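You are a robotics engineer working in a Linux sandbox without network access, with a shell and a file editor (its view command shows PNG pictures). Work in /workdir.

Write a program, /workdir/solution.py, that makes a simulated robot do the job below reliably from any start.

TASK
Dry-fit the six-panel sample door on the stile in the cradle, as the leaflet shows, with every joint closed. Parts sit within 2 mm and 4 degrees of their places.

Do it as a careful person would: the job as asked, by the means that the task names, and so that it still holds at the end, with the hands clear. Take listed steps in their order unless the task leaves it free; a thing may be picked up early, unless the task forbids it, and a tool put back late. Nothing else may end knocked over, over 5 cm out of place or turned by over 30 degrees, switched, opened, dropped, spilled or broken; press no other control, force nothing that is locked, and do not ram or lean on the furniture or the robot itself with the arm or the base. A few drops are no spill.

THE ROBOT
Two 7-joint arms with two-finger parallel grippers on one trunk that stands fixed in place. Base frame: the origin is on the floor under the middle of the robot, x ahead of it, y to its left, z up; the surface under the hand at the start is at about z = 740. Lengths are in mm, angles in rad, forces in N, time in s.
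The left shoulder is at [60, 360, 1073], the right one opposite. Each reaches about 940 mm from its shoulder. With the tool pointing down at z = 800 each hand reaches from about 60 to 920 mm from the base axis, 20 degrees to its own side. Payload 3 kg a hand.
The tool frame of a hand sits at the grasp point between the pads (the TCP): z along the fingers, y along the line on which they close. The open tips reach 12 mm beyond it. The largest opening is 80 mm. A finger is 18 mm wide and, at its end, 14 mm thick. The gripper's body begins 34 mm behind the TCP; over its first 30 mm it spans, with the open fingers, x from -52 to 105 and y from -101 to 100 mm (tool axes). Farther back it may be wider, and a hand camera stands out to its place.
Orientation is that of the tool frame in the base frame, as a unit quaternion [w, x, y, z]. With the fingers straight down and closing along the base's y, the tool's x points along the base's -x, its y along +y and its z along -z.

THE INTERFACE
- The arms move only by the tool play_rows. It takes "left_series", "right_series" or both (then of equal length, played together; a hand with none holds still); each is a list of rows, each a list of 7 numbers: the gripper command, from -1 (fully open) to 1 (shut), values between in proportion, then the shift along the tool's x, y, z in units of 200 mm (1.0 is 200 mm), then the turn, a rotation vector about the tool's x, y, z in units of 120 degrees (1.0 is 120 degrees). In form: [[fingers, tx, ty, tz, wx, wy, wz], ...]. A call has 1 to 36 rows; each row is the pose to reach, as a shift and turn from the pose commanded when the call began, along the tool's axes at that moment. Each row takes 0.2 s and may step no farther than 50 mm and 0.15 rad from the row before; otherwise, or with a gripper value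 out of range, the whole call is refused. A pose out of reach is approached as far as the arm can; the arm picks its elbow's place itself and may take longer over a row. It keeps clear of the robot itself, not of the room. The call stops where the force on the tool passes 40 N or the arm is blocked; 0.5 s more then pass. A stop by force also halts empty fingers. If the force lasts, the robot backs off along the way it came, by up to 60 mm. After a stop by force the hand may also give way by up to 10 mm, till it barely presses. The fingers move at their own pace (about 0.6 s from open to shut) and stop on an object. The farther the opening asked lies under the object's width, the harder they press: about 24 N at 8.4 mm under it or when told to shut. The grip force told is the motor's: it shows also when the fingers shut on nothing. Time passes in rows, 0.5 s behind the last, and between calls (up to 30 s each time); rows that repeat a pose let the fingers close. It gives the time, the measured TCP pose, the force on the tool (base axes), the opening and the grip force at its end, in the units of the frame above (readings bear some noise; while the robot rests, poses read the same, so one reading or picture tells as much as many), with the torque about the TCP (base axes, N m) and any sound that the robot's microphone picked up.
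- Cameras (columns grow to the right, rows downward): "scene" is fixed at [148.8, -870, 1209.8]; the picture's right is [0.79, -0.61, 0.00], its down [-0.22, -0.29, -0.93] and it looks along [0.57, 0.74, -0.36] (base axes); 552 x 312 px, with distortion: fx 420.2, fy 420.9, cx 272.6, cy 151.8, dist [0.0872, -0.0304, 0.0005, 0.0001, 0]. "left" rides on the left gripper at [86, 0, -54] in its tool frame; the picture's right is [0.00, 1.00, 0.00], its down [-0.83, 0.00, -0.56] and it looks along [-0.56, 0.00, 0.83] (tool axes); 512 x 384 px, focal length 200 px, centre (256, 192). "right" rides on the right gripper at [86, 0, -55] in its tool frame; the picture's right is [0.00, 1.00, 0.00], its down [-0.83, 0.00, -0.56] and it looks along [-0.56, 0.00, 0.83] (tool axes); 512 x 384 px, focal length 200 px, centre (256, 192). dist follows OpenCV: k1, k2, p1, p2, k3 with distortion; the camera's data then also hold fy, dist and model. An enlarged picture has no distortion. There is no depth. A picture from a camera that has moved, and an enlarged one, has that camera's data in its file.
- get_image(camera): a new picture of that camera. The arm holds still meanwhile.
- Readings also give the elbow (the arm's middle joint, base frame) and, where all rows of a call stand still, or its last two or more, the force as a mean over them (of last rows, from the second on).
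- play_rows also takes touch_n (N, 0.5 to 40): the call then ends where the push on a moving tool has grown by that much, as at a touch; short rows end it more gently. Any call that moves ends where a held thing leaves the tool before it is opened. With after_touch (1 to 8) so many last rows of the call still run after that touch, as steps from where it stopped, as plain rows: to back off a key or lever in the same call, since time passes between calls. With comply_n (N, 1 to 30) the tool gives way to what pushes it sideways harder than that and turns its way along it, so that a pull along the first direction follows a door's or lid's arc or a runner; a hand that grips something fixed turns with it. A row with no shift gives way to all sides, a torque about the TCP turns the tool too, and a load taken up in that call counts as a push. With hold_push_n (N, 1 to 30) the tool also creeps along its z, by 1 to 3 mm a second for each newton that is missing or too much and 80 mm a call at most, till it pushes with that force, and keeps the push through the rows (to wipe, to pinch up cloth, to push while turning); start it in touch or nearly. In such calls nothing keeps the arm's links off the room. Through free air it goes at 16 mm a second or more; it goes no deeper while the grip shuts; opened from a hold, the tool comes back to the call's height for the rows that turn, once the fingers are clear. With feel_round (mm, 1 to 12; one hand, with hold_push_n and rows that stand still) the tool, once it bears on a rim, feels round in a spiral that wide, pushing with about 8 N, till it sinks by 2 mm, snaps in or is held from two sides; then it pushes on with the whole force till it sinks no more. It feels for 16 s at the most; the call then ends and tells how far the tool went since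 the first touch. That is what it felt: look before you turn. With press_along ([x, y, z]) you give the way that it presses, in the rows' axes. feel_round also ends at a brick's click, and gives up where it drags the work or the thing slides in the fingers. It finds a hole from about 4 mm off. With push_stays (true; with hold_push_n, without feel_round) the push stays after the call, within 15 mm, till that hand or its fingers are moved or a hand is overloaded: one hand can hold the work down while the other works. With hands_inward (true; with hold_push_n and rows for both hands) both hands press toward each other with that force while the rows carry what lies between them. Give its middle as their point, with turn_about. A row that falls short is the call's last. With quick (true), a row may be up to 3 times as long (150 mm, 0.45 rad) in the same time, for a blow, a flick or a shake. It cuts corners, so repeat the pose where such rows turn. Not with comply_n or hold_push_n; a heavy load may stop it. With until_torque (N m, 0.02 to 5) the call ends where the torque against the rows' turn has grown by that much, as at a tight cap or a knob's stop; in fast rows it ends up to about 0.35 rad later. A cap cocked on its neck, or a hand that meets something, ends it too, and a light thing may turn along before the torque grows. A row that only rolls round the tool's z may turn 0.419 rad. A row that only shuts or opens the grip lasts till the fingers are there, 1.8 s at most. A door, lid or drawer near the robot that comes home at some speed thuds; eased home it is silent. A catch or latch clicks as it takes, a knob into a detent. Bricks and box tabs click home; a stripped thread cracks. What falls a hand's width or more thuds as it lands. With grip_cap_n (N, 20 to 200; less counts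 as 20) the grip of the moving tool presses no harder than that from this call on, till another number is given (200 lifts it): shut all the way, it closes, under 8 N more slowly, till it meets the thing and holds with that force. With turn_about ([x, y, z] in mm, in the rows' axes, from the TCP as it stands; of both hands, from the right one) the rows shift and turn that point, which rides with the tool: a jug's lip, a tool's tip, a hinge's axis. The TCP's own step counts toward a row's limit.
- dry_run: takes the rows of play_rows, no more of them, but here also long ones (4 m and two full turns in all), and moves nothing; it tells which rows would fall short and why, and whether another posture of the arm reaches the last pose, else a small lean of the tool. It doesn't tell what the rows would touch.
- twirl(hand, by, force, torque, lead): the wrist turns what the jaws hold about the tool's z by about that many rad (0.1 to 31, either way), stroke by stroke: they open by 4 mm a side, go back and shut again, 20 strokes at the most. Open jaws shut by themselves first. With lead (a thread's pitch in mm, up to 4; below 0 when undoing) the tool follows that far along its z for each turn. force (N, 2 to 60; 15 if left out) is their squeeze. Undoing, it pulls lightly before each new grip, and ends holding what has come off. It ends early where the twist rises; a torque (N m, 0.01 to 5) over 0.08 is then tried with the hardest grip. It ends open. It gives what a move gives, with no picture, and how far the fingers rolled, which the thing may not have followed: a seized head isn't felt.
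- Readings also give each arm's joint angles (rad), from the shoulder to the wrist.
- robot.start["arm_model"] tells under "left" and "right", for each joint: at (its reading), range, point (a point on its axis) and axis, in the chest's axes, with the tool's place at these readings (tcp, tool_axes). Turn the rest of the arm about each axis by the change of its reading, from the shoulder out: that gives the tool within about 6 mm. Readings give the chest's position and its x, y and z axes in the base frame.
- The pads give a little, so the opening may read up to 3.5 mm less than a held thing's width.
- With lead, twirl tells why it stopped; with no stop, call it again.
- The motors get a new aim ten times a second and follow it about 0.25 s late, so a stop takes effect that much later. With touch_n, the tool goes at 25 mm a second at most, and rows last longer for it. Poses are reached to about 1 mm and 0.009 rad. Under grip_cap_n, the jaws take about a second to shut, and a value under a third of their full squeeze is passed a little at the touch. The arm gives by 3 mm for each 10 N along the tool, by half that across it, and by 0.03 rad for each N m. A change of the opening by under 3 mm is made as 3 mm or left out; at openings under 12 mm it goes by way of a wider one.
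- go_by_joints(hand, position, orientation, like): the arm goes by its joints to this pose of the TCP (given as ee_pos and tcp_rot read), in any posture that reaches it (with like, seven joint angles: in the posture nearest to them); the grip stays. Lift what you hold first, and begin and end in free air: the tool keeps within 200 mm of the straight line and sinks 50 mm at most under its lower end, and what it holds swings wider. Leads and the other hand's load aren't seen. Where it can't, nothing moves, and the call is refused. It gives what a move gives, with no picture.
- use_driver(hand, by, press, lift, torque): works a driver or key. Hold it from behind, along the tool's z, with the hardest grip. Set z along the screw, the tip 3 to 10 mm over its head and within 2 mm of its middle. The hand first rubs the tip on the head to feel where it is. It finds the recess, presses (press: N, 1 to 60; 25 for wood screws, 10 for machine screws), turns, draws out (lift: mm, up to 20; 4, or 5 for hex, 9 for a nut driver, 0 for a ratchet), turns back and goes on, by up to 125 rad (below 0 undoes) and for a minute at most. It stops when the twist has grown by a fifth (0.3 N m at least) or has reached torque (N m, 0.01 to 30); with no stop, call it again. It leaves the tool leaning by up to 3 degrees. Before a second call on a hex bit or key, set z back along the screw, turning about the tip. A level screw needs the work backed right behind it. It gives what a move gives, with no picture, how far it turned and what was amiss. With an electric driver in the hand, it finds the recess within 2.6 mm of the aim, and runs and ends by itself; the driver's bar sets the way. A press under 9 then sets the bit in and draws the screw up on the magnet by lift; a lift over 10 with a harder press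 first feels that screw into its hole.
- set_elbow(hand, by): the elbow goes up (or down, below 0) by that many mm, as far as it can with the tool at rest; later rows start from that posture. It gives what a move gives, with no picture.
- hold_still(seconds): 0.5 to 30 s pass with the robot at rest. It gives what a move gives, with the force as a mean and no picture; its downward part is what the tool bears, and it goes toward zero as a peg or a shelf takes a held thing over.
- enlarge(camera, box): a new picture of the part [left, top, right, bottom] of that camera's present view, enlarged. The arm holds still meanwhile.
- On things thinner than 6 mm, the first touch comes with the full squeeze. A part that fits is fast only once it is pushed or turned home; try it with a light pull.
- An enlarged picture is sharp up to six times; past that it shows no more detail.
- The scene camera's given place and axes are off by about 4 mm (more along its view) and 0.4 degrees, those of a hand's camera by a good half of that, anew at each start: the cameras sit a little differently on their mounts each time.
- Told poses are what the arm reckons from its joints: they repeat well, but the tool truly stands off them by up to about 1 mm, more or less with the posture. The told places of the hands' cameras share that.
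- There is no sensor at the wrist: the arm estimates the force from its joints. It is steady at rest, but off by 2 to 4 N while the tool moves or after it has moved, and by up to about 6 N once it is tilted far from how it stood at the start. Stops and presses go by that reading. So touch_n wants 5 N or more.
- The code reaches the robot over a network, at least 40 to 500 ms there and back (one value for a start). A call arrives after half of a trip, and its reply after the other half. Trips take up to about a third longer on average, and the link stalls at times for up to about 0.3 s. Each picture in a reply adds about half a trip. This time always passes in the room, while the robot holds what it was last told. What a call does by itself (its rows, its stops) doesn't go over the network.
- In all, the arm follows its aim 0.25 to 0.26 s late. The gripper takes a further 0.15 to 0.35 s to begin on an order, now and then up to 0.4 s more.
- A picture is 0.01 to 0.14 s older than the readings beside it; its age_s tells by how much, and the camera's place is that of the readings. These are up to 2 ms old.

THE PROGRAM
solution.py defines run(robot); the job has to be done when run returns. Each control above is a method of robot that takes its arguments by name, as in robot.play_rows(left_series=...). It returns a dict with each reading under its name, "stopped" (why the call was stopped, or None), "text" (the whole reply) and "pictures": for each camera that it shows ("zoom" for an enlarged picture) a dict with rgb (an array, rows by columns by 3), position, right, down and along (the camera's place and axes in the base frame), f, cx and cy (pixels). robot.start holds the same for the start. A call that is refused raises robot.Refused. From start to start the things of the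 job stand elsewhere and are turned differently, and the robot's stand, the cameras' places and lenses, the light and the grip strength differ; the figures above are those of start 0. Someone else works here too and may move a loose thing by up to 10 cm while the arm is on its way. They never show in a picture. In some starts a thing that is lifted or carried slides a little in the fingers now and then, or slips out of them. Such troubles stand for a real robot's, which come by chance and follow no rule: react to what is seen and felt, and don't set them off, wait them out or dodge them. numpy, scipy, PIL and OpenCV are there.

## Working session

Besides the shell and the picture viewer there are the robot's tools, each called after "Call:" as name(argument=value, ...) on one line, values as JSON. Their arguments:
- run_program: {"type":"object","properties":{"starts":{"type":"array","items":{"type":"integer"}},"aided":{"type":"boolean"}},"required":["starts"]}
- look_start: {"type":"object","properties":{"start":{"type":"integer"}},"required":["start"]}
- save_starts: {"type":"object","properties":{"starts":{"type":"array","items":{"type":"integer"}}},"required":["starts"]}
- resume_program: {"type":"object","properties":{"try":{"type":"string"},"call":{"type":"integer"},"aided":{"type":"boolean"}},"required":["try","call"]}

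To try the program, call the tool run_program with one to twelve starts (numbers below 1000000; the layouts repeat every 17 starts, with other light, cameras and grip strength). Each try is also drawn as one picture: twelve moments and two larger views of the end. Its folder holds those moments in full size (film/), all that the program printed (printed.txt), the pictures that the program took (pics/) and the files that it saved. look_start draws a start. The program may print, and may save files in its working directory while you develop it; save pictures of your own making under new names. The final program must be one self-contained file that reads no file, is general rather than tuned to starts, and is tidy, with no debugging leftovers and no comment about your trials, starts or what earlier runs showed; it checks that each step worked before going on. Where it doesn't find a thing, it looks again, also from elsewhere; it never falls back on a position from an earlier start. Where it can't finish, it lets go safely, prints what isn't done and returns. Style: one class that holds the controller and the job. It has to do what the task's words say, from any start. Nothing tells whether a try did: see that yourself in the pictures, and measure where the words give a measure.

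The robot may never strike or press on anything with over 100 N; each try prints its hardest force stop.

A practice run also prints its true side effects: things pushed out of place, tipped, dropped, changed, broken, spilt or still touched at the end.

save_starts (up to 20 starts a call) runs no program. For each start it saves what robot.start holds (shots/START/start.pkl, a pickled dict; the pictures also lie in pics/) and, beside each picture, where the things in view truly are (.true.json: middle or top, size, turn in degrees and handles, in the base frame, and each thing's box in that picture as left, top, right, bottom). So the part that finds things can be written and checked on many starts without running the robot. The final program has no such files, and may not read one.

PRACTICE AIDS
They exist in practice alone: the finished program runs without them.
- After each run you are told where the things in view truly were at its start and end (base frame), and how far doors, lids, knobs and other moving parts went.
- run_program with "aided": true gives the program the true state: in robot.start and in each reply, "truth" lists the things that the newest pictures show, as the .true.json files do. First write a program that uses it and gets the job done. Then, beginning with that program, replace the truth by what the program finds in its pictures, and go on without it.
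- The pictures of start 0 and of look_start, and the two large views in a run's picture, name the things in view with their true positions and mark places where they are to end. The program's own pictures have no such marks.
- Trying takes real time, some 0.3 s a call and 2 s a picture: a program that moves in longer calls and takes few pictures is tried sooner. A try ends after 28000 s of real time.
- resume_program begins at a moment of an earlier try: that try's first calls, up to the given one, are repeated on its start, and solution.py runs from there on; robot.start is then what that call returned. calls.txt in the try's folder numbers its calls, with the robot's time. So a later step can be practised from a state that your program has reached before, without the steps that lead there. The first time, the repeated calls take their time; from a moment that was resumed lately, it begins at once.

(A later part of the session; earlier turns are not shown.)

```bash
cd /workdir/dev; cat p9_act.py
```

```text
    # ------------------------------------------------------------ handling

    def close_on(self, hand, thing, grasp):
        """Goes in from the drawn-back pose and shuts the fingers on the part."""
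        tool = thing.pose @ grasp.meet
        self.glide(hand, tool @ shift(z=-BACK), step=8)
        if self.move(hand, tool, step=4, touch_n=10):
            self.settle(hand, tool, 0.4)
            self.set_fingers(hand, 0)
            if -4.5 < self.gap(hand) - grasp.width < 2.5:
                self.width[hand] = float(grasp.width)
                self.held[hand] = thing, inv(grasp.tool)
                return
        self.set_fingers(hand, max(grasp.opening, min(self.gap(hand) + PLAY, 80)))
        self.move(hand, tool @ shift(z=-BACK), step=8)
        raise Mishap(f"the {hand} hand got no hold of the {thing.kind}", thing.pose[:3, 3])

    def let_go(self, hand):
        del self.held[hand]
        for _ in range(2):
            self.set_fingers(hand, min(max(self.opening[hand] + 4, self.width[hand] + PLAY), 80))
            if self.gap(hand) > self.width[hand] + 3:
                break
        self.move(hand, self.aim[hand] @ shift(z=-15), step=3)
        self.glide(hand, self.aim[hand] @ shift(z=15 - BACK), step=10)

    def measure_hold(self, hand, pictures, landmarks=()):
        """Measures how the part sits in the fingers; tells whether that is still much as it was."""
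        thing, grip = self.held[hand]

        def measure(wide):
            self.held[hand], thing.pose = (thing, grip), self.tool(hand) @ grip
            share = self.track(thing, pictures, self.tool(hand) @ shift(z=PAD), landmarks, wide)
            return share, max(apart(grip, self.held[hand][1]))

        share, slid = measure(wide=False)
        if share < 0.75:
            share, slid = measure(wide=True)
        if share > SURE and slid < 4:
            return True
        if share < 0.8 or slid > 12:
            pictures = [picture for bearing in (-40, 40) for picture in self.view_towards(
                thing.pose[:3, 3], bearing, 30, 230, apply(thing.pose, thing.shape.at[::9]))] + [self.picture(hand)]
            share, slid = measure(wide=True)
            if share < (SURE if slid < 12 else 0.75):
                self.doubted.add(thing)
                raise Mishap(f"the {thing.kind} is not where it should be in the {hand} hand")
        return False

    def check_hold(self, hand):
        """Like measure_hold, by the hand's own camera, and only if the part looks out of place."""
        pictures = [self.picture(hand)]
        return evidence(self.held[hand][0], self.things, pictures)[1] > 0.7 or self.measure_hold(hand, pictures)

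    def sight(self, hand, thing):
        """Makes sure, from close by, that a part lies where it was last seen; gives the small move to where it is."""
        before = thing.pose
        self.find_again(thing, [self.picture(hand)])
        if np.greater(apart(before, thing.pose), 5).any():
            raise Mishap(f"the {thing.kind} has been moved", thing.pose[:3, 3])
        return thing.pose @ inv(before)

    def pick_up(self, hand, thing, grasp):
        self.park(OTHER[hand])
        self.set_fingers(hand, grasp.opening)
        self.travel(hand, grasp.q[0])
        self.sight(hand, thing)
        self.fumbles = 0
        if clearance(solid_of([thing]), solid_of(t for t in self.loose() if t is not thing)) < 3:
            self.stirred.append(thing.pose[:3, 3])
        self.close_on(hand, thing, grasp)
        self.unfit(thing)
        for place in self.open_places():
            if place.kind == thing.kind and (height := self.height_over(place, thing)) is not None:
                self.draw_out(hand, place, height + 4)
        self.glide(hand, shift(z=20) @ self.aim[hand], step=4)
        self.glide(hand, shift(z=RISE - 20) @ self.aim[hand], step=10)
        self.check_hold(hand)

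    def draw_out(self, hand, place, height):
        """Lifts the held part to height over its seat, squaring it on the way: askew, it would take the door along."""
        thing, grip = self.held[hand]
        self.move(hand, shift(z=height) @ self.seat(place, thing.pose) @ inv(grip), step=3)

    def hand_over(self, giver, thing, plan):
        taker = OTHER[giver]
        self.park(taker)
        self.travel(giver, plan.postures[0])
        self.set_fingers(taker, plan.taker.width + PLAY)
        self.travel(taker, plan.postures[1])
        if self.measure_hold(giver, [self.picture(giver), self.picture(taker)]):
            self.close_on(taker, thing, Record(meet=plan.taker.tool, tool=plan.taker.tool, width=plan.taker.width,
                                               opening=self.opening[taker]))
            self.let_go(giver)
            self.park(giver)
            self.check_hold(taker)

    def lay_down(self, hand, thing, spot=None):
        """Lowers the held part till it touches the table: on spot or on a free spot."""
        grasp = self.grasp_held(hand)
        if thing in self.doubted or not (spot := spot or self.resting(hand, thing, grasp)):
            return self.abandon(hand, thing)
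        over = shift(z=RISE) @ spot.pose @ grasp.tool
        q, cost = self.reach(hand, np.array([[over, spot.pose @ grasp.tool]]), self.room())
        self.park(OTHER[hand])
        self.travel(hand, q[0, 0] if np.isfinite(cost[0]) else spot.q[2])
        self.move(hand, shift(z=-RISE - 2) @ over, step=4, touch_n=8)
        self.let_go(hand)
        self.behind = None
        self.find_again(thing, [self.picture(hand)])

    def abandon(self, hand, thing):
        """Sets the held part down by feel, as it hangs: where it already rests, or else on a clear spot near by."""
        start, pose = self.tool(hand), thing.pose
        self.doubted.add(thing)
        self.aim[hand] = start
        if self.move(hand, shift(z=-8) @ start, step=2, touch_n=8):
            self.park(OTHER[hand])
            load = [(pose, thing.shape.boxes), (start, hand_boxes(self.gap(hand), BACK))]
            lowest = min(apply(T, block(*box.T))[:, 2].min() for T, boxes in load for box in boxes)
            down = shift(z=self.table - 15 - lowest)
            moves = frame(p=list(itertools.product(range(-270, 91, 30), range(-180, 181, 30), [15])))
            others = join(solid_of(t for t in self.things if t is not thing), self.ghost())
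            gaps = clearance(join(*[solid(down @ moves @ T, boxes) for T, boxes in load]), others, 60)
            spots, (low, high) = (moves @ pose)[:, :2, 3], self.floor_space
            costs = np.minimum(self.reach(hand, np.stack([moves @ start, down @ moves @ start], 1), others)[1], 15)
            costs += length(moves[:, :2, 3]) / 100 - gaps / 6 + length(spots - spots.clip(low + 50, high - 50)) / 3
            self.move(hand, shift(z=15) @ start, moves[costs.argmin()] @ start, step=5, touch_n=8)
            self.move(hand, shift(z=-20) @ down @ self.aim[hand], step=4, touch_n=8)
        self.things.remove(thing)
        self.stirred.append(thing.pose[:3, 3])
        self.let_go(hand)

    def rub(self, hand, by, force, **options):
        """Presses down with the fingertips, then moves them level while they press."""
        start = self.aim[hand]
        down = (-start[2, :3]).tolist()
        self.move(hand, *[start] * 6, frame(p=by) @ start, hold_push_n=force, press_along=down, **options)

    def drag(self, thing, way):
        hand = way.hand
        self.park(OTHER[hand])
        self.set_fingers(hand, way.opening)
        self.travel(hand, way.posture)
        tips = self.sight(hand, thing) @ way.tips
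        self.glide(hand, shift(z=8) @ tips, step=8)
        self.move(hand, shift(z=-8) @ tips, step=2, touch_n=5)
        top = self.tool(hand)[2, 3]
        for leg in np.diff(way.corners, axis=0):
            for _ in range(count := int(np.ceil(length(leg) / 50))):
                if self.tool(hand)[2, 3] > top - 6:   # else the part has toppled or the fingers are off it
                    self.rub(hand, leg / count, 7, step=4)
        thing.pose = frame(p=(self.tool(hand) - tips)[:3, 3] * (1, 1, 0)) @ thing.pose
        self.move(hand, shift(z=45) @ self.aim[hand], step=6)
        self.aim[hand] = self.tool(hand)
        self.stirred.append(thing.pose[:3, 3])

    def insert(self, hand, thing, place, fitting):
        """Lines the held part up over its place, lowers it in and lets go; leaves off if it slides in the fingers."""
        flip = inv(self.seat(place)) @ self.seat(place, fitting.pose)
        swept = [self.limb(hand, q) for q in fitting.q]
        gates = [place.entry + 5] + [place.entry - 16] * (place.entry > 20)   # heights at which it is lined up

        def tool_at(height, attempt=0):
            return shift(z=height) @ self.seat(place) @ NUDGES[attempt] @ flip @ inv(self.held[hand][1])

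        def height():
            return self.tool(hand)[2, 3] - tool_at(0)[2, 3]

        def look(attempt):
            spot = self.seat(place)[:3, 3] + (height() + thing.shape.low[2] + 8) * UP
            pictures = self.joint_views(thing, spot, avoid=swept, wide=attempt > 0 or place is TOP)
            return self.measure_hold(hand, pictures + [self.picture(hand)], list(self.fitted.values()))

        def line_up(gate, attempt):
            self.settle(hand, tool_at(gate))
            for _ in range(3):
                if not look(attempt):
                    return False
                corners = thing.shape.corners
                off = apply(tool_at(gate) @ self.held[hand][1], corners) - apply(thing.pose, corners)
                self.settle(hand, tool_at(gate, attempt), 0.15)
                if length(off).max() < 2:
                    break
            return True

        def sink(goal):
            self.move(hand, shift(z=goal - height()) @ self.aim[hand], step=2, touch_n=9)
            return height() < max(goal, place.releases[-1]) + 2.5

        def takes_tenons(attempt):
            """An end of the top stile that rests on a tenon is hardly felt, so it is looked for."""
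            sunk = sink(place.entry - DEPTH)
            look(attempt)
            return sunk and (self.height_over(place, thing) or np.inf) < place.entry - 2

        def lower(attempt):
            """Tells whether the part went in; None if the grasp no longer serves."""
            for gate in gates:
                if not line_up(gate, attempt):
                    return None
                fits = self.fittings(hand, pick_from(self.grasp_held(hand), None), place, self.room(), [flip])
                if not len(fits.cost):
                    return None
                release = fits.pose[0, 2, 3] - self.seat(place)[2, 3]
                if place is TOP and not takes_tenons(attempt):
                    return False
                if not sink(gates[-1] if gate != gates[-1] else release - 2 * (release < 1)):
                    return False
            return True

        self.park(OTHER[hand])
        self.travel(hand, fitting.q[2])
        if not self.check_hold(hand):
            return
        if not self.move(hand, tool_at(gates[0]), step=4, touch_n=9):
            self.move(hand, shift(z=15) @ self.aim[hand], step=5)
            views = self.joint_views(thing, thing.pose[:3, 3], avoid=swept, wide=True)
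            if not self.measure_hold(hand, views + [self.picture(hand)]):
                return
        for attempt in range(len(NUDGES)):
            outcome, reached = lower(attempt), height()
            if outcome:
                self.let_go(hand)
                return self.seat_home(place, thing, reached)
            if outcome is None:
                self.move(hand, shift(z=gates[0] + 20 - reached) @ self.aim[hand], step=5)
                return
            self.draw_out(hand, place, gates[0] + 6)
        raise Mishap(f"the {thing.kind} does not go in")

    def seat_home(self, place, thing, highest):
        """Looks whether a part has gone all the way in, and presses it down if not."""
        proud = []
        for bearing in (0, -25, 25, 0, -25, 25):
            if self.look_into(place, thing, highest, bearing) > 0.75:
                error = to_twist(inv(self.door @ shift(*place.seat[:3, 3])) @ thing.pose @ frame(place.seat[:3, :3].T))
                lopsided = error[4] * thing.shape.high[0]
                proud.append(error[2] + abs(lopsided))
                if proud[-1] < (1.2 if len(proud) == 1 else 2) and length(error[:2]) < 3:
                    thing.pose = level(thing.pose) if place is BASE else self.seat(place)
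                    self.fitted[place], self.impasses = thing, 0
                    return
                if len(proud) > 3 and proud[-1] > proud[-4] - 2:
                    break
                side = -np.clip(lopsided / 2, -0.7, 0.7)
                self.press(place, thing, side, max(error[2] - side * lopsided, 0))
        raise Mishap(f"the {thing.kind} is not in its place", thing.pose[:3, 3])

    def press(self, place, thing, side, proud):
        """Presses a part home with the shut fingertips, at that share of the way to its end, where it stands proud."""
        seat = frame(self.door[:3, :3], np.r_[thing.pose[:2, 3], self.seat(place)[2, 3]])
        tips = fingertip_poses(apply(seat, thing.shape.high * (side, 0, 1)), self.door[:3, 0],
                               (0, -25, 25, -45, 45, -65, 65, -85, 85), (0, -20, 20, -40, 40))
        paths = np.stack([shift(z=proud + 15) @ tips @ shift(z=-30), shift(z=proud + 8) @ tips, tips], 1)
        paths = paths[clearance(solid(paths, hand_boxes(0)), self.room(thing), 4).min(1) > 2]
        hand, q, best = self.handier(paths, self.room(thing))
        if hand:
            start, over, home = paths[best]
            self.park(OTHER[hand])
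            self.set_fingers(hand, 0)
            self.travel(hand, q[0])
            self.glide(hand, over, step=8)
            self.move(hand, shift(z=-7) @ home, step=2, touch_n=15)
            if place is BASE:   # an end that rides on the cradle's stop has to slip off it
                self.rub(hand, -6 * side * self.door[:3, 0], 10, step=0.5, rest=8)
            self.move(hand, over, start, step=8)

    # ------------------------------------------------------------ the job

    def open_places(self):
        """The empty places of the first step that isn't done."""
        return next((places for step in STEPS if (places := [p for p in step if p not in self.fitted])), [])

    def due(self):
        """The open places with the parts that may go there; the stile that lies groove down is kept for the top."""
        pairs = [(place, t) for place in self.open_places() for t in self.things
                 if t.kind == place.kind and t not in self.fitted.values()]
        return pairs if BASE in self.fitted else sorted(pairs, key=lambda pair: -pair[1].pose[2, 2])[:1]

    def height_over(self, place, thing):
        """How high the higher end of a part stands over its seat if it is on its way in, else None."""
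        seat, corners = self.seat(place, thing.pose), thing.shape.corners
        error, heights = to_twist(inv(seat) @ thing.pose), (apply(thing.pose, corners) - apply(seat, corners))[:, 2]
        if length(error[:2]) < 5 and length(error[3:]) < 0.15 and -3 < heights.mean() < place.entry:
            return heights.max()
        return None

    def ways_to_lift(self, thing, around):
        """A few hands and grasps that can lift a part; the squarest and cheapest come first."""
        for lean in LEANS:
            ways = []
            for hand, picks in self.pickings(thing, around, lean).items():
                choice = [pick_from(picks, np.argsort(picks.cost)[:1]), best_few(picks, 3, self.random)]
                ways += [(hand, pick_from(few, k)) for few in choice for k in range(len(few.cost))]
            yield from sorted(ways, key=lambda way: way[1].cost)

    def handy(self, thing, around, pose=None):
        """Whether a part can be lifted with ease."""
        return any(sum((p.cost < 6).sum() for p in self.pickings(thing, around, lean, pose).values()) > 2
                   for lean in LEANS[:2])

    def in_the_way(self):
        """The parts that have to be brought forward before the door grows."""
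        if self.behind is None:
            around = join(self.room(*self.loose()), self.ghost())
            self.behind = [t for t in self.loose() if clearance(solid_of([t]), self.ghost()) < 5
                           or t.pose[0, 3] > self.door[0, 3] - 160 and not self.racked(t) and not self.handy(t, around)]
        return [t for t in self.behind if t in self.loose()]

    def racked(self, thing):
        """Whether a part stands in the panel holder."""
        return thing.kind.endswith("panel") and thing.pose[2, 2] ** 2 > 0.9 and any(
            t.kind == "panel holder" and clearance(solid_of([thing]), solid_of([t])) < 3 for t in self.things)

    def lift_aside(self, thing, shun=NOTHING):
        """Lifts a part and lays it down on a free spot; tells whether there was a way."""
        for hand, grasp in self.ways_to_lift(thing, self.room(thing)):
            if thing.shifts < 6 and (spot := self.resting(hand, thing, grasp, shun)) and spot.cost < 25:
                thing.shifts += 1
                self.pick_up(hand, thing, grasp)
                self.lay_down(hand, thing, spot)
                return True
        return False

    def open_up(self, thing):
        """Takes out a rail that bars the way to a part behind the door, while nothing stands between the rails."""
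        rails = [t for place, t in self.fitted.items() if place in STEPS[1]]
        if not rails or len(self.fitted) > len(rails) + 2 or thing.pose[0, 3] < self.door[0, 3]:
            return False
        handy = functools.partial(self.handy, thing, self.room(thing, *rails))
        return (handy() or self.dragging(thing, handy, rails)) and any(
            map(self.lift_aside, sorted(rails, key=lambda t: abs(t.pose[1, 3] - thing.pose[1, 3]))))

    def set_aside(self, thing, shun=NOTHING):
        """Moves a part to where it is easy to lift, or out of the shunned space; tells whether there was a way."""
        def clear(pose):
            return clearance(solid(pose, thing.shape.boxes), shun, 40) > 30

        around = self.room(thing)
        handy = functools.partial(self.handy, thing, around)
        if thing.shifts > 5:
            return False
        if self.lift_aside(thing, shun):
            return True
        if len(shun):
            way = self.dragging(thing, lambda pose: clear(pose) and handy(pose)) or self.dragging(thing, clear)
        else:
            way = not handy() and self.dragging(thing, handy)
        if way:
            thing.shifts += 1
            self.drag(thing, way)
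        return bool(way)

    def unblock(self, thing):
        """Sets aside a neighbour that keeps a part from being lifted or slid out; tells whether there was a way."""
        others = [t for t in self.loose() if t is not thing and not self.racked(t)]
        if self.handy(thing, self.room(thing)):
            return False
        around = self.room(thing, *others)
        lifted = join(*solid(frame(p=np.outer((0, 15, 40), UP)) @ thing.pose, thing.shape.boxes))
        needs = [join(lifted, solid(thing.pose @ meet, hand_boxes(opening, BACK)))
                 for lean in LEANS for picks in self.pickings(thing, around, lean).values()
                 for few in [best_few(picks, 12, self.random)] for meet, opening in zip(few.meet, few.opening)]
        if not self.handy(thing, around) and (
                way := self.dragging(thing, functools.partial(self.handy, thing, around), others)):
            needs.append(join(*solid(frame(p=waypoints(way.corners)) @ thing.pose, thing.shape.boxes)))
        blocked = [([t for t in others if clearance(solid_of([t]), need) < 8], need) for need in needs]
        blocked.sort(key=lambda b: len(b[0]))
        return any(self.set_aside(t, need) for blockers, need in blocked[:4] for t in blockers)

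    def carry_on(self, hand, thing):
        """Takes the part in the hand one stage nearer to its place, or lays it down if there is no way."""
        tries = 3 if self.fumbles < 3 and thing not in self.doubted else 0
        for place in [place for place, part in self.due() if part is thing] * tries:
            plan = self.plan(thing, place, {hand: pick_from(self.grasp_held(hand), None)})
            if plan and plan.fitting:
                return self.insert(hand, thing, place, plan.fitting)
            if plan:
                return self.hand_over(hand, thing, plan)
        self.lay_down(hand, thing)

    def fetch(self, pairs):
        """Picks up the part that gets to its place most easily; tells whether there was one."""
        for lean in LEANS:
            plans = [(thing, plan) for place, thing in pairs
                     if (plan := self.plan(thing, place, self.pickings(thing, self.room(thing), lean)))]
            if plans:
                thing, plan = min(plans, key=lambda p: p[1].cost)
                self.pick_up(plan.hand, thing, plan.grasp)
                return True
        return False

    def advance(self):
        """Does the next thing that needs doing; tells whether there was a way."""
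        for hand in HANDS:
            self.back_off(hand)
        if CRADLE not in self.fitted:
            return self.take_stock()
        for hand, (thing, _) in list(self.held.items()):
            self.carry_on(hand, thing)
            return True
        while self.stirred:
            self.survey(self.stirred[-1])
            self.stirred.pop()
        for thing in self.loose():
            if thing.kind in ("stile", "bottom rail", "frieze rail", "top rail") and not thing.examined:
                self.examine(thing)
        self.sort_rails()
        for place, thing in self.due():
            if (height := self.height_over(place, thing)) is not None and thing.shifts < 6:
                thing.shifts += 3
                self.seat_home(place, thing, height)
                return True
        self.tolerance = np.inf
        behind, due = self.in_the_way(), self.due()
        last = [(place, thing) for place, thing in due if behind == [thing]]
        wanted = [thing for _, thing in due]
        for parts, pairs in ((sorted(behind, key=lambda t: t in wanted), last), (wanted, due)):
            for tolerance in (6, 6, 9, np.inf):
                self.tolerance = tolerance
                if self.fetch(pairs) or any(map(self.set_aside, parts)) or any(map(self.unblock, parts)):
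                    return True
            if any(map(self.open_up, parts)):
                return True
        self.impasses += 1
        if self.impasses <= 2:
            self.survey()
        return self.impasses <= 2

    def take_stock(self):
        """The first look round: the things, the table and the stile that may already lie in the cradle."""
        self.survey()
        if "cradle" in self.lacking():
            return False
        self.table = np.median([apply(t.pose, t.shape.corners)[:, 2].min()
                                for t in self.things if not t.kind.endswith("panel")])
        borne = np.concatenate([apply(t.pose, t.shape.corners if t.kind in FIXTURES else np.zeros((1, 3)))
                                for t in self.things])
        cradle = self.fitted[CRADLE] = next(t for t in self.things if t.kind == "cradle")
        x, y = cradle.pose[:2, 3]
        half = abs(borne[:, 1] - y).max() - 40
        self.floor_space = np.array([(borne[:, 0].min(), y - half), (x, y + half)])
        cradle.pose = level(cradle.pose @ turn(2, 180 * (cradle.pose[0, 1] < 0)))
        for stile in (t for t in self.things if t.kind == "stile" and length(t.pose[:3, 3] - cradle.pose[:3, 3]) < 6):
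            self.examine(stile)
            if stile.pose[2, 2] > 0.99:
                stile.pose, self.fitted[BASE] = level(stile.pose), stile
        return True

    def note(self, trouble):
        print(f"Trouble: {trouble}.")
        self.fumbles += 1
        if isinstance(trouble, Mishap) and trouble.spot is not None:
            self.stirred.append(trouble.spot)

    def finish(self):
        """Lays down what is still held, clears the hands and says what isn't done."""
        for hand in HANDS * 2:
            try:
                self.back_off(hand)
                if hand in self.held:
                    self.lay_down(hand, self.held[hand][0])
                self.park(hand)
            except Exception as trouble:
                self.note(trouble)
        undone = [place.kind for step in STEPS for place in step if place not in self.fitted]
        print(f"Not fitted: {', '.join(undone)}." if undone else "The door is fitted.")

    def run(self):
        """Goes on step by step; after any trouble it takes stock and plans anew, till there is no way left."""
        troubles = 0
        for _ in range(150):
            try:
                if troubles > 20 or not self.open_places() or not self.advance():
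                    break
            except Exception as trouble:
                self.note(trouble)
                troubles += 1
        self.finish()


def run(robot):
    DoorFitter(robot).run()
```

```bash
cd /workdir/dev; cat p7_look.py p8_plan.py
```

```text
    # ------------------------------------------------------------ looking

    def picture(self, hand):
        """The hand camera's view at twice its resolution, from four enlarged quarters."""
        self.set_bias(hand, np.eye(4))
        self.call("hold_still", seconds=0.5)
        whole = self.call("get_image", camera=hand)["pictures"][hand]
        rows, columns = whole["rgb"].shape[:2]
        rgb = cv2.resize(whole["rgb"], None, fx=2, fy=2, interpolation=cv2.INTER_CUBIC).astype(np.float32)
        for left, top in itertools.product((0, columns // 2), (0, rows // 2)):
            box = [left, top, left + columns // 2, top + rows // 2]
            zoom = self.call("enlarge", camera=hand, box=box)["pictures"]["zoom"]
            fine = cv2.resize(zoom["rgb"], (columns, rows)).astype(np.float32)
            coarse = rgb[2 * top:2 * top + rows, 2 * left:2 * left + columns]
            weight = np.where(np.maximum(fine, coarse) < 240, np.float32(1), np.float32(0.01))
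            gain = np.divide(*[cv2.blur(cv2.blur(image * weight, (61, 61)), (61, 61)) + 0.01
                               for image in (coarse, fine)])
            coarse[:] = np.where(fine < 248, fine * gain, np.maximum(fine * gain, coarse))
        tool = self.tool(hand)
        axes = Rotation.from_matrix(np.c_[whole["right"], whole["down"], whole["along"]])
        told = frame(axes.as_matrix(), whole["position"])
        picture = make_picture(rgb, tool @ self.mount[hand] if hand in self.mount else told,
                               2 * whole["f"], (2 * whole["cx"], 2 * whole["cy"]),
                               [(tool, hand_boxes(self.gap(hand))[:7])] + self.screens(OTHER[hand]))
        picture.hand, picture.tool = hand, tool
        return picture

    def screens(self, hand):
        forearm, wrist, _ = link_poses(hand, self.joints(hand))
        return [(forearm, FOREARM_BOXES), (wrist, WRIST_BOXES), (self.tool(hand), hand_boxes(self.gap(hand)))]

    def view(self, target, eyes, costs, hands=HANDS, avoid=()):
        """A picture of target, in a list, from the best of the eyes; an empty list if no free hand gets there."""
        sight = unit(target - eyes)
        right = unit(np.cross(sight, np.where(abs(sight[:, :1]) > 0.7, -UP, (1, 0, 0))))
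        cameras = frame(np.stack([right, np.cross(sight, right), sight], 2), eyes)
        options = np.array(list(itertools.product(range(-180, 180, 30), (-10, 0, -25))))
        holds = np.array([turn(2, roll) @ turn(0, tip) @ inv(CAMERA) for roll, tip in options])
        tools = (cameras[:, None] @ holds).reshape(-1, 4, 4)
        costs = np.add.outer(costs, abs(options - (0, -10)) @ (0.004, 0.02)).ravel()
        use = np.flatnonzero(clearance(solid(tools, hand_boxes(80)), join(self.room(), *avoid)) >= 20)
        choices = []
        for hand in (h for h in hands if h not in self.held and len(use)):
            busy = [self.limb(OTHER[hand])] if OTHER[hand] in self.held else []
            q, cost = self.reach(hand, tools[use, None], join(self.room(), *avoid, *busy))
            cost += costs[use] + 0.1 * length(q[:, 0] - self.joints(hand))
            cost[clearance(solid(tools[use], hand_boxes(80)), join(NOTHING, *busy)) < 20] = np.inf
            choices.append((cost.min(), hand, q[cost.argmin(), 0]))
        cost, hand, q = min(choices, key=lambda c: c[0], default=(np.inf, None, None))
        if np.isinf(cost):
            return []
        if OTHER[hand] not in self.held:
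            self.park(OTHER[hand])
        self.set_fingers(hand, 80)
        return [self.picture(hand)] if self.travel(hand, q, needed=False) else []

    def view_towards(self, target, bearing, slope, distance, points=None, wide=False, **options):
        """A picture of target looking about along bearing and down by slope (degrees), with points in sight."""
        tries = np.array(list(itertools.product((0, -25, 25, -50, 50, -70, 70), (0, 20, 40), (0, 60, 130))))
        tries = tries if wide else tries[(abs(tries) <= (50, 20, 60)).all(1)]
        sights = (rot(2, rad(bearing + tries[:, 0])) @ rot(1, rad(slope + tries[:, 1])))[:, :, 0]
        eyes = target - sights * (distance + tries[:, 2:])
        costs = abs(tries) @ (0.02, 0.03, 0.01)
        if points is not None:
            screens = [screen for hand in self.held for screen in self.screens(hand)]
            costs += [6 * hidden(eye, points, [], screens).mean() for eye in eyes]
        return self.view(target, eyes, costs, **options)

    def sweep(self, offset):
        """Pictures of the whole table, from a zigzag above it."""
        pictures = []
        for hand, places in (("right", range(-565, 0, 85)), ("left", range(30, 750, 85))):
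            taken = []
            for k, y in enumerate(places):
                x = (590, 720, 850)[(k + offset) % 3]
                eyes = np.array([(x, y, self.table + height) for height in (330, 360, 390)])
                taken += self.view(np.array([0.7 * x + 220, y, self.table]), eyes, (0, 0.6, 1.2), [hand])
            if hand not in self.mount:
                self.mount[hand] = camera_mount(taken, self.gap(hand))
                for picture in taken:
                    picture.pose = picture.tool @ self.mount[hand]
            pictures += taken
        return pictures

    def circle(self, spot):
        """Pictures of one spot of the table from above."""
        target = np.array([spot[0], spot[1], self.table])
        pictures = []
        for x, y in ((-130, -70), (-50, -120), (30, -30), (-90, 10), (0, 110), (-140, 90)):
            eyes = target + [(x - back, y, 270 + up) for back in (0, 50) for up in (0, 50, 100)]
            pictures += self.view(target, eyes, np.arange(len(eyes)) / 3)
        return pictures

    def loose(self):
        """The parts that are neither in the door nor in a hand."""
        taken = [*self.fitted.values(), *[thing for thing, _ in self.held.values()]]
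        return [t for t in self.things if t.kind not in FIXTURES and t not in taken]

    def unfit(self, thing):
        self.fitted = {place: t for place, t in self.fitted.items() if t is not thing}

    def lacking(self):
        return [kind for kind, stock in STOCK.items() if sum(t.kind == kind for t in self.things) < stock]

    def borne_out(self, thing, pictures):
        """Whether a thing is still about where it was, as far as the pictures tell; follows small moves."""
        cover = edge_support(thing, self.things, pictures)[0].clip(0, 2).mean()
        movable = thing in self.loose() or thing.kind.endswith("holder")
        if cover < 0.3 or not (movable or thing.kind.endswith("rail")):
            return True
        trial, others = make_thing(thing.kind, thing.pose), [t for t in self.things if t is not thing]
        share = locate(trial, others, pictures, lying(thing) if movable else thing.pose)
        if movable and min(length(p.pose[:3, 3] - thing.pose[:3, 3]) for p in pictures) < 370:
            thing.pose = trial.pose
        return share > (0.66 if thing in self.loose() and cover > 1 else 0.5)

    def survey(self, spot=None):
        """Finds all that is not where it was last seen: in the door, round spot, then all over the table."""
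        pictures, lost, missed = [], [], self.lacking()
        for attempt in range(spot is None, 4):
            for place in self.open_places() if self.fitted else ():
                if place.kind in missed and place.kind in self.lacking():
                    thing = make_thing(place.kind, self.seat(place))
                    if self.look_into(place, thing, place.entry, 20 * (attempt - 1)) > 0.79 - 0.02 * attempt:
                        self.things.append(thing)
            pictures += self.sweep(attempt - 1) if attempt else self.circle(spot)
            for thing in list(self.things):
                if not self.borne_out(thing, nearest(pictures, thing)):
                    self.things.remove(thing)
                    self.unfit(thing)
                    lost.append(thing)
            if self.lacking() and len(pictures) > 2:
                self.things = find_things(pictures, self.things, lost, self.table)
            if not set(self.lacking()) - {"leaflet"}:
                break
        for thing in (t for t in self.things if t.kind.endswith("rail")):
            thing.grooves += groove_signs(thing, self.things, nearest(pictures, thing))
        self.behind = None

    def observe(self, thing, pictures, pivot, moves, landmarks, floor=None):
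        """Finds a part in new pictures, and by the landmarks where the hands truly stand; gives the share borne out."""
        tools, carriers = {hand: Record(pose=self.tool(hand)) for hand in HANDS}, []
        for picture in pictures:
            members = [picture]
            if apart(picture.tool, self.tool(picture.hand))[0] < 0.5:
                members += [tools[picture.hand], *self.held.get(picture.hand, ())[:1]]
            carriers.append(mover(members, 0.8, 0.15, [picture.tool] * len(members)))
        landmarks = [t for t in landmarks if t is not thing]
        for carrier in carriers:
            rough_fit(carrier, landmarks, self.things, pictures)
        before = thing.pose
        share = locate(thing, self.things, pictures, pivot, moves, floor)
        if share > SURE:
            door = [t for t in self.fitted.values() if t is not thing]
            movers = [slider(thing, thing.pose @ inv(before) @ pivot), mover(door, 0.3, (0.01, 0.01, 0.1))]
            fit(carriers + movers, landmarks + [thing], self.things, pictures, (1, 0.8, 0.6, 0.5, 0.5))
            if thing.kind.endswith("rail"):
                thing.grooves += groove_signs(thing, self.things, pictures)
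        else:
            thing.pose = before
        for hand in HANDS:
            self.set_bias(hand, tools[hand].pose @ inv(self.tool(hand)) @ self.bias[hand])
        self.note_grips()
        return share

    def note_grips(self):
        self.held = {hand: (thing, inv(self.tool(hand)) @ thing.pose) for hand, (thing, _) in self.held.items()}

    def track(self, thing, pictures, pivot, landmarks=(), wide=False):
        """Finds a part that may have slid in the x-z plane of pivot; gives the share borne out."""
        landmarks = landmarks or [t for t in self.things if t.kind in FIXTURES and t.kind != "leaflet"]
        moves = slides(pivot, (0, -7, 7), (0, -7, 7), (0, -8, 8))
        if wide:
            moves = slides(pivot, *[range(-18, 19, 9)] * 2, (0, -9, 9, -18, 18, -28, 28, -40, 40))
            lengthwise = thing.pose[:3, thing.shape.high.argmax()]
            moves += [frame(p=far * way) for far in range(-60, 61, 6) for way in (UP, lengthwise)]
        return self.observe(thing, pictures, pivot, moves, landmarks)

    def find_again(self, thing, pictures):
        """Finds a part that should lie about where it was last seen."""
        if self.track(thing, pictures, lying(thing)) < SURE:
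            raise Mishap(f"the {thing.kind} is not where it should be", thing.pose[:3, 3])

    def joint_views(self, thing, spot, bearing=0, **options):
        """Pictures from the front, by a free hand, of a part that stands at spot; of both ends if it is long."""
        targets = [spot + offset * self.door[:3, 0] for offset in ((-130, 130) if thing.kind == "stile" else (0,))]
        return [picture for target in targets for picture in self.view_towards(
            target, bearing, 20, 190, target + block(3, min(thing.shape.high[0], 60), 15), **options)]

    def look_into(self, place, thing, highest, bearing):
        """Looks for a part in its place, or up to highest over it; gives the share borne out."""
        thing.pose, pivot = self.seat(place), self.door @ shift(*place.seat[:3, 3])
        pictures = self.joint_views(thing, pivot[:3, 3] + (thing.shape.low[2] + 20) * UP, bearing)
        moves = slides(pivot, (0,), np.arange(5, highest + 10, 5), (0, -4, 4))
        return self.observe(thing, pictures, pivot, moves, list(self.fitted.values()), pivot[2, 3] - 3.5)

    def sort_rails(self):
        """Names the two narrow rails, and turns the rails with one groove, as their edges show."""
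        rails = [t for t in self.things if t.kind.endswith("rail") and t not in self.fitted.values()]
        for kinds, plain in ((("bottom rail",), 0), (("top rail", "frieze rail"), 1)):
            group = [t for t in rails if t.kind in kinds]
            if any(t.kind == kinds[0] for t in group):
                chosen = min(group, key=lambda t: t.grooves.min())
                for thing in group:
                    thing.kind = kinds[thing is not chosen]
                    thing.shape = SHAPES[thing.kind]
                if chosen.grooves.argmin() != plain:
                    chosen.pose, chosen.grooves = chosen.pose @ turn(2, 180), chosen.grooves[::-1].copy()
        self.note_grips()

    def examine(self, thing):
        """Close looks at a rail's edges or a stile's ends, which tell which way round it lies."""
        x = thing.pose[:3, 0]
        bearing, pictures = np.degrees(np.arctan2(x[1], x[0])), []
        for side in (-1, 1):
            if thing.kind == "stile":
                pictures += self.view_towards(thing.pose[:3, 3] + 150 * side * x, 0, 55, 210)
            else:
                pictures += self.view_towards(thing.pose[:3, 3], bearing + 90 + 90 * side, 40, 180)
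        thing.examined = True
        if pictures:
            self.find_again(thing, pictures)
            if thing.kind == "stile":
                best_way_round(thing, self.things, pictures)

    # ------------------------------------------------------------ planning

    @property
    def door(self):
        return self.fitted.get(BASE, self.fitted[CRADLE]).pose

    def seat(self, place, like=None):
        """The pose of a part in its place; with like, whichever way round is nearest to that pose."""
        seats = [self.door @ place.seat @ flip for flip in SHAPES[place.kind].flips]
        return seats[0] if like is None else min(seats, key=lambda seat: apart(seat, like)[1])

    def ghost(self):
        """The space that the finished door will take."""
        return solid(self.door, DOOR_BOX)

    def station(self, hand, grasps, pose, rise, around):
        """The grasps with the cost of taking or leaving a part at pose, straight up or down over rise.

        Their postures q are those of the hand drawn back, at the part and risen with it.
        """
        meet, tool = pose @ grasps.meet, pose @ grasps.tool
        use = np.flatnonzero(np.isfinite(grasps.cost) & (meet[:, 2, 2] < 0.3) & within_reach(hand, meet))
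        gap = clearance(solid(meet[use], hand_boxes(grasps.opening[use], BACK)), around, 6)
        for height in np.arange(12, rise + 12, 20):
            use, gap = use[gap > 1.5], gap[gap > 1.5]
            risen = solid(shift(z=height) @ meet[use], hand_boxes(grasps.width[use]))
            gap = np.minimum(gap, clearance(risen, around, 6))
        use, gap = use[gap > 1.5], gap[gap > 1.5]
        q, cost = self.reach(hand, np.stack([meet @ shift(z=-BACK), meet, shift(z=rise) @ meet], 1)[use], around)
        out = pick_from(grasps, use)
        out.cost, out.q, out.pose = out.cost + cost + 3 / gap, q, np.broadcast_to(pose, tool.shape)[use]
        return pick_from(out, np.isfinite(cost))

    def pickings(self, thing, around, lean=0, pose=None):
        """For each hand, the grasps by which it can lift a part."""
        pose = thing.pose if pose is None else pose
        gaps = clearance(solid(frame(p=np.outer((0, 4, 10, 20, 35, 50, RISE), UP)) @ pose, thing.shape.boxes), around)
        grasps = pick_from(grasps_of(thing.kind, lean), slice(None if gaps.min() > min(gaps[0], 0) - 1.5 else 0))
        if lean:
            leans_back = (pose @ grasps.meet)[:, 0, 2] > (pose @ grasps.tool)[:, 0, 2] + 0.1
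            grasps = pick_from(grasps, (grasps.width < 31) & leans_back)
        picks = {hand: self.station(hand, grasps, pose, RISE, around) for hand in HANDS}
        return {hand: pick_from(p, p.cost < self.tolerance) for hand, p in picks.items()}

    def fittings(self, hand, grasps, place, around, flips):
        """The grasps with which a hand can put a part in its place, each with the lowest pose of release."""
        found = []
        for flip in flips:
            left = Record(meet=grasps.tool, tool=grasps.tool, width=grasps.width, opening=grasps.width + PLAY,
                          cost=grasps.cost.copy(), index=np.arange(len(grasps.cost)))
            for height in place.releases:
                pose = shift(z=height) @ self.seat(place) @ flip
                fits = self.station(hand, left, pose, place.entry + OVER - height, around)
                fits.cost += (height / 70) ** 2 + (height > place.releases[0]) / 4 + 8 * (height > 85)
                left.cost[fits.index] = np.inf
                found.append(fits)
        return stack(found)

    def meeting(self, giver, thing, give, take):
        """Cost and postures for a hand-over between two grasps: the giver's, and the taker's drawn back."""
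        taker, middle = OTHER[giver], (give[:3, 3] + take[:3, 3]) / 2
        sides = (giver, give), (taker, take)
        ease = sum(TURNS @ tool[:3, 2] @ apply(MIRROR[hand], np.array([0.55, 0.75, -0.35])) for hand, tool in sides)
        turns = frame(TURNS[np.argsort(-ease)[:50]]) @ frame(p=-middle)
        spots = block((590, 650), 60, (150, 230)) + (self.door[0, 3] - 820, 0, self.table)
        poses, around = (frame(p=spots)[:, None] @ turns).reshape(-1, 4, 4), self.room(thing)
        both = join(solid(poses, thing.shape.boxes), *[solid(poses @ tool, hand_boxes(70, BACK)) for _, tool in sides])
        poses = poses[clearance(both, around, 20) > 18]
        qs, cost = [], (poses[:, 2, 3] - self.table) / 300
        for hand, tool in sides:
            q, more = self.reach(hand, np.stack([poses @ tool, poses @ tool @ shift(z=-BACK)], 1), around)
            qs.append(q)
            cost += more
        for k in np.argsort(cost)[:min(12, np.isfinite(cost).sum())]:
            arms = [arm_solid(hand, q[k]) for hand, q in zip((giver, taker), qs)]
            limbs = [join(arm, solid(poses[k] @ tool, hand_boxes(70, BACK))) for arm, tool in zip(arms, (give, take))]
            part = solid(poses[k], thing.shape.boxes)
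            if min(clearance(arm[:, None], join(limb, part)).min() for arm, limb in zip(arms, limbs[::-1])) > 12:
                return cost[k], qs[0][k, 0], qs[1][k, 1]
        return np.inf, None, None

    def plan(self, thing, place, starts):
        """The cheapest way from one of the starts (for each hand, grasps) to the place, with up to two hand-overs.

        Returns the hand and grasp to begin with and either the fitting or the first hand-over; None if there is no way.
        """
        around, flips, every = self.room(thing), thing.shape.flips, grasps_of(thing.kind)
        starts = {hand: best_few(grasps, 90, self.random) for hand, grasps in starts.items() if len(grasps.cost)}
        best = Record(cost=np.inf)

        @functools.cache
        def ends(hand):
            fits = self.fittings(hand, every, place, around, flips[:1])
            flipped = [Record(tool=f @ fits.tool, width=fits.width, cost=fits.cost) for f in flips]
            return best_few(stack(flipped), 130, self.random)

        for hand, grasps in starts.items():
            fits = self.fittings(hand, grasps, place, around, flips)
            if len(fits.cost) and fits.cost.min() < best.cost:
                fitting = pick_from(fits, fits.cost.argmin())
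                best = Record(cost=fitting.cost, hand=hand, grasp=pick_from(grasps, fitting.index), fitting=fitting)
        for passes in (1, 2):
            for hand, grasps in starts.items():
                last = hand if passes == 2 else OTHER[hand]
                if best.cost < grasps.cost.min() + 4.5 * passes or not len(ends(last).cost):
                    continue
                takers = ends(OTHER[hand])
                if passes == 2:
                    takers = best_few(every, 150, self.random)
                    takers.cost = takers.cost + (passing_costs(takers, ends(hand)) + ends(hand).cost).min(1) + 1
                costs = grasps.cost[:, None] + passing_costs(grasps, takers) + takers.cost
                for _ in range(10):
                    i, j = np.unravel_index(costs.argmin(), costs.shape)
                    if costs[i, j] + 1.5 >= best.cost:
                        break
                    cost, *qs = self.meeting(hand, thing, grasps.tool[i], takers.tool[j])
                    if costs[i, j] + cost < best.cost:
                        best = Record(cost=costs[i, j] + cost, hand=hand, grasp=pick_from(grasps, i), fitting=None,
                                      taker=pick_from(takers, j), postures=qs)
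                    costs[i] += 0.3
                    costs[:, j] += 0.3
                    costs[i, j] = np.inf
        return best if np.isfinite(best.cost) else None

    def resting(self, hand, thing, grasp, shun=NOTHING):
        """Where the hand can lay a part down with a grasp: clear of the rest, and within reach once the door stands."""
        count, shape, (low, high) = 9000, thing.shape, self.floor_space
        faces = [turn(0, 90), turn(0, -90)]
        faces += [turn(1, 90), turn(1, -90)] if thing.kind.endswith("rail") else [np.eye(4), turn(0, 180)]
        yaws = self.random.normal(np.pi * self.random.integers(2, size=count), 0.1 if thing.kind == "stile" else 3)
        poses = self.door @ frame(rot(2, yaws)) @ self.random.choice(faces, count)
        poses[:, :3, 3] = np.c_[self.random.uniform(low, high, (count, 2)), np.zeros(count)]
        corners = apply(poses, shape.corners)
        poses[:, 2, 3] = self.table - corners[..., 2].min(1)
        poses = poses[((corners[..., :2] > low - 10) & (corners[..., :2] < high + 10)).all((1, 2))]
        bodies = solid(poses, shape.boxes)
        gap = clearance(bodies, join(solid_of(t for t in self.things if t is not thing), self.ghost()), 60)
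        use = (gap > 12) & (clearance(bodies, shun) > 15)
        poses, gap = poses[use], gap[use]
        before_door = np.clip(170 - abs(apply(inv(self.door), poses[:, :3, 3])[:, 1]), 0, 30) / 30
        turned = 3 - np.einsum("nij,ij->n", poses[:, :3, :3], thing.pose[:3, :3])
        grasps = pick_from(pick_from(grasp, None), np.zeros(len(poses), int))
        grasps.meet, grasps.opening = grasps.tool, grasps.width + PLAY
        grasps.cost = (60 / gap + before_door + length(poses[:, :3, 3] - thing.pose[:3, 3]) / 500
                       + turned * shape.high.max() / 200 + np.maximum(poses[:, 2, 3] - self.table - 13, 0) ** 2 / 8)
        spots = self.station(hand, grasps, poses, RISE, join(self.room(thing), self.ghost()))
        return pick_from(spots, spots.cost.argmin()) if len(spots.cost) else None

    def grasp_held(self, hand):
        tool = inv(self.held[hand][1])
        return Record(meet=tool, tool=tool, width=self.width[hand], opening=self.width[hand] + PLAY, cost=0.0)

    def footholds(self, thing, around):
        """The ways to set the fingertips on top of a part, at an offset along it (lead) and across it (aside)."""
        shape, sets = thing.shape, []
        top = thing.pose[:3, 3] + UP * (shape.high / np.maximum(abs(thing.pose[2, :3]), 1e-6)).min()
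        along, end = thing.pose[:3, shape.high.argmax()], max(shape.high.max() - 32, 0)
        spreads = (20, (0, -22, 22)), (0, (-45, 45, -70, 70, 90))   # openings of the fingers, and their yaws
        for (opening, yaws), lead, aside in itertools.product(spreads, {0, -end, end}, (-4, 0, 4)):
            offsets = lead * along, aside * unit(np.cross(along, UP))
            tips = fingertip_poses(top + sum(offsets), along, np.arange(-48, 49, 8), yaws)
            each = np.ones((len(tips), 1))
            sets.append(Record(tips=tips, opening=opening * each[:, 0], lead=offsets[0] * each, aside=offsets[1] * each,
                               cost=2 * (1 - tips[:, 2, 2] ** 2) + 10 * (not opening) + 5 * bool(lead)))
        holds = stack(sets)
        holds = pick_from(holds, clearance(solid(holds.tips, hand_boxes(holds.opening)), around, 3) > 1.5)
        return pick_from(holds, np.isfinite([self.reach(h, holds.tips[:, None], around)[1] for h in HANDS]).any(0))

    def dragging(self, thing, good, without=()):
        """A way to slide a part under the fingertips to a pose that is good, or None."""
        middle, around = thing.pose[:3, 3], self.room(thing, *without)
        holds, flat = self.footholds(thing, around), laid_flat(thing, self.table)
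        ways = np.array([np.array([(0, 0, 0), bend, (x, y, 0)]) @ self.door[:3, :3].T for x in range(-390, 391, 30)
                         for y in range(-200, 21, 20) for bend in ((x, 0, 0), (x / 2, y / 2, 0)) if x or y])
        ways = ways[np.argsort(length(np.diff(ways, axis=1)).sum(1), kind="stable")]
        moves, ends = frame(p=waypoints(ways)), (middle + ways[:, 2])[:, :2]
        low, high = self.floor_space
        use = np.flatnonzero(((ends > low) & (ends < np.maximum(high, middle[:2]) + 25)).all(1) * len(holds.cost))
        for other in (t for t in self.things if t is not thing and t not in without):
            gaps = clearance(solid(moves[use] @ thing.pose, thing.shape.boxes), solid_of([other]), 10)
            use = use[(gaps.min(1) > np.minimum(gaps[:, 0] - 1.5, 5)) & (gaps[:, -1] > 5)]
        for k in itertools.islice((k for k in use if good(moves[k, -1] @ flat)), 30):
            heading = unit(ways[k, 2])
            few = pick_from(holds, holds.lead @ heading >= 0.95 * length(holds.lead))   # pulled, never pushed
            paths = np.concatenate([shift(z=40)[None], moves[k, [0, 3, 6, 9, 13, 16, 19]]]) @ few.tips[:, None]
            gaps = clearance(solid(paths, hand_boxes(few.opening[:, None])), around, 4).min(1)
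            costs = few.cost + 4 * few.aside @ heading + 0.1 * length(few.aside) + 30 * (gaps < 3)
            free = np.flatnonzero(gaps > 1.5)
            hand, q, best = self.handier(paths[free], around, costs[free])
            if hand:
                hold = pick_from(few, free[best])
                return Record(hand=hand, posture=q[0], tips=hold.tips, opening=float(hold.opening), corners=ways[k])
        return None

    def handier(self, paths, around, costs=0):
        """The hand that follows one of the tool paths most easily, its postures and that path's index."""
        best = np.inf, None, None, None
        for hand in (h for h in HANDS if h not in self.held and len(paths)):
            q, cost = self.reach(hand, paths, around)
            k = (cost + costs).argmin()
            best = min(best, ((cost + costs)[k], hand, q[k], k), key=lambda b: b[0])
        return best[1:]
```

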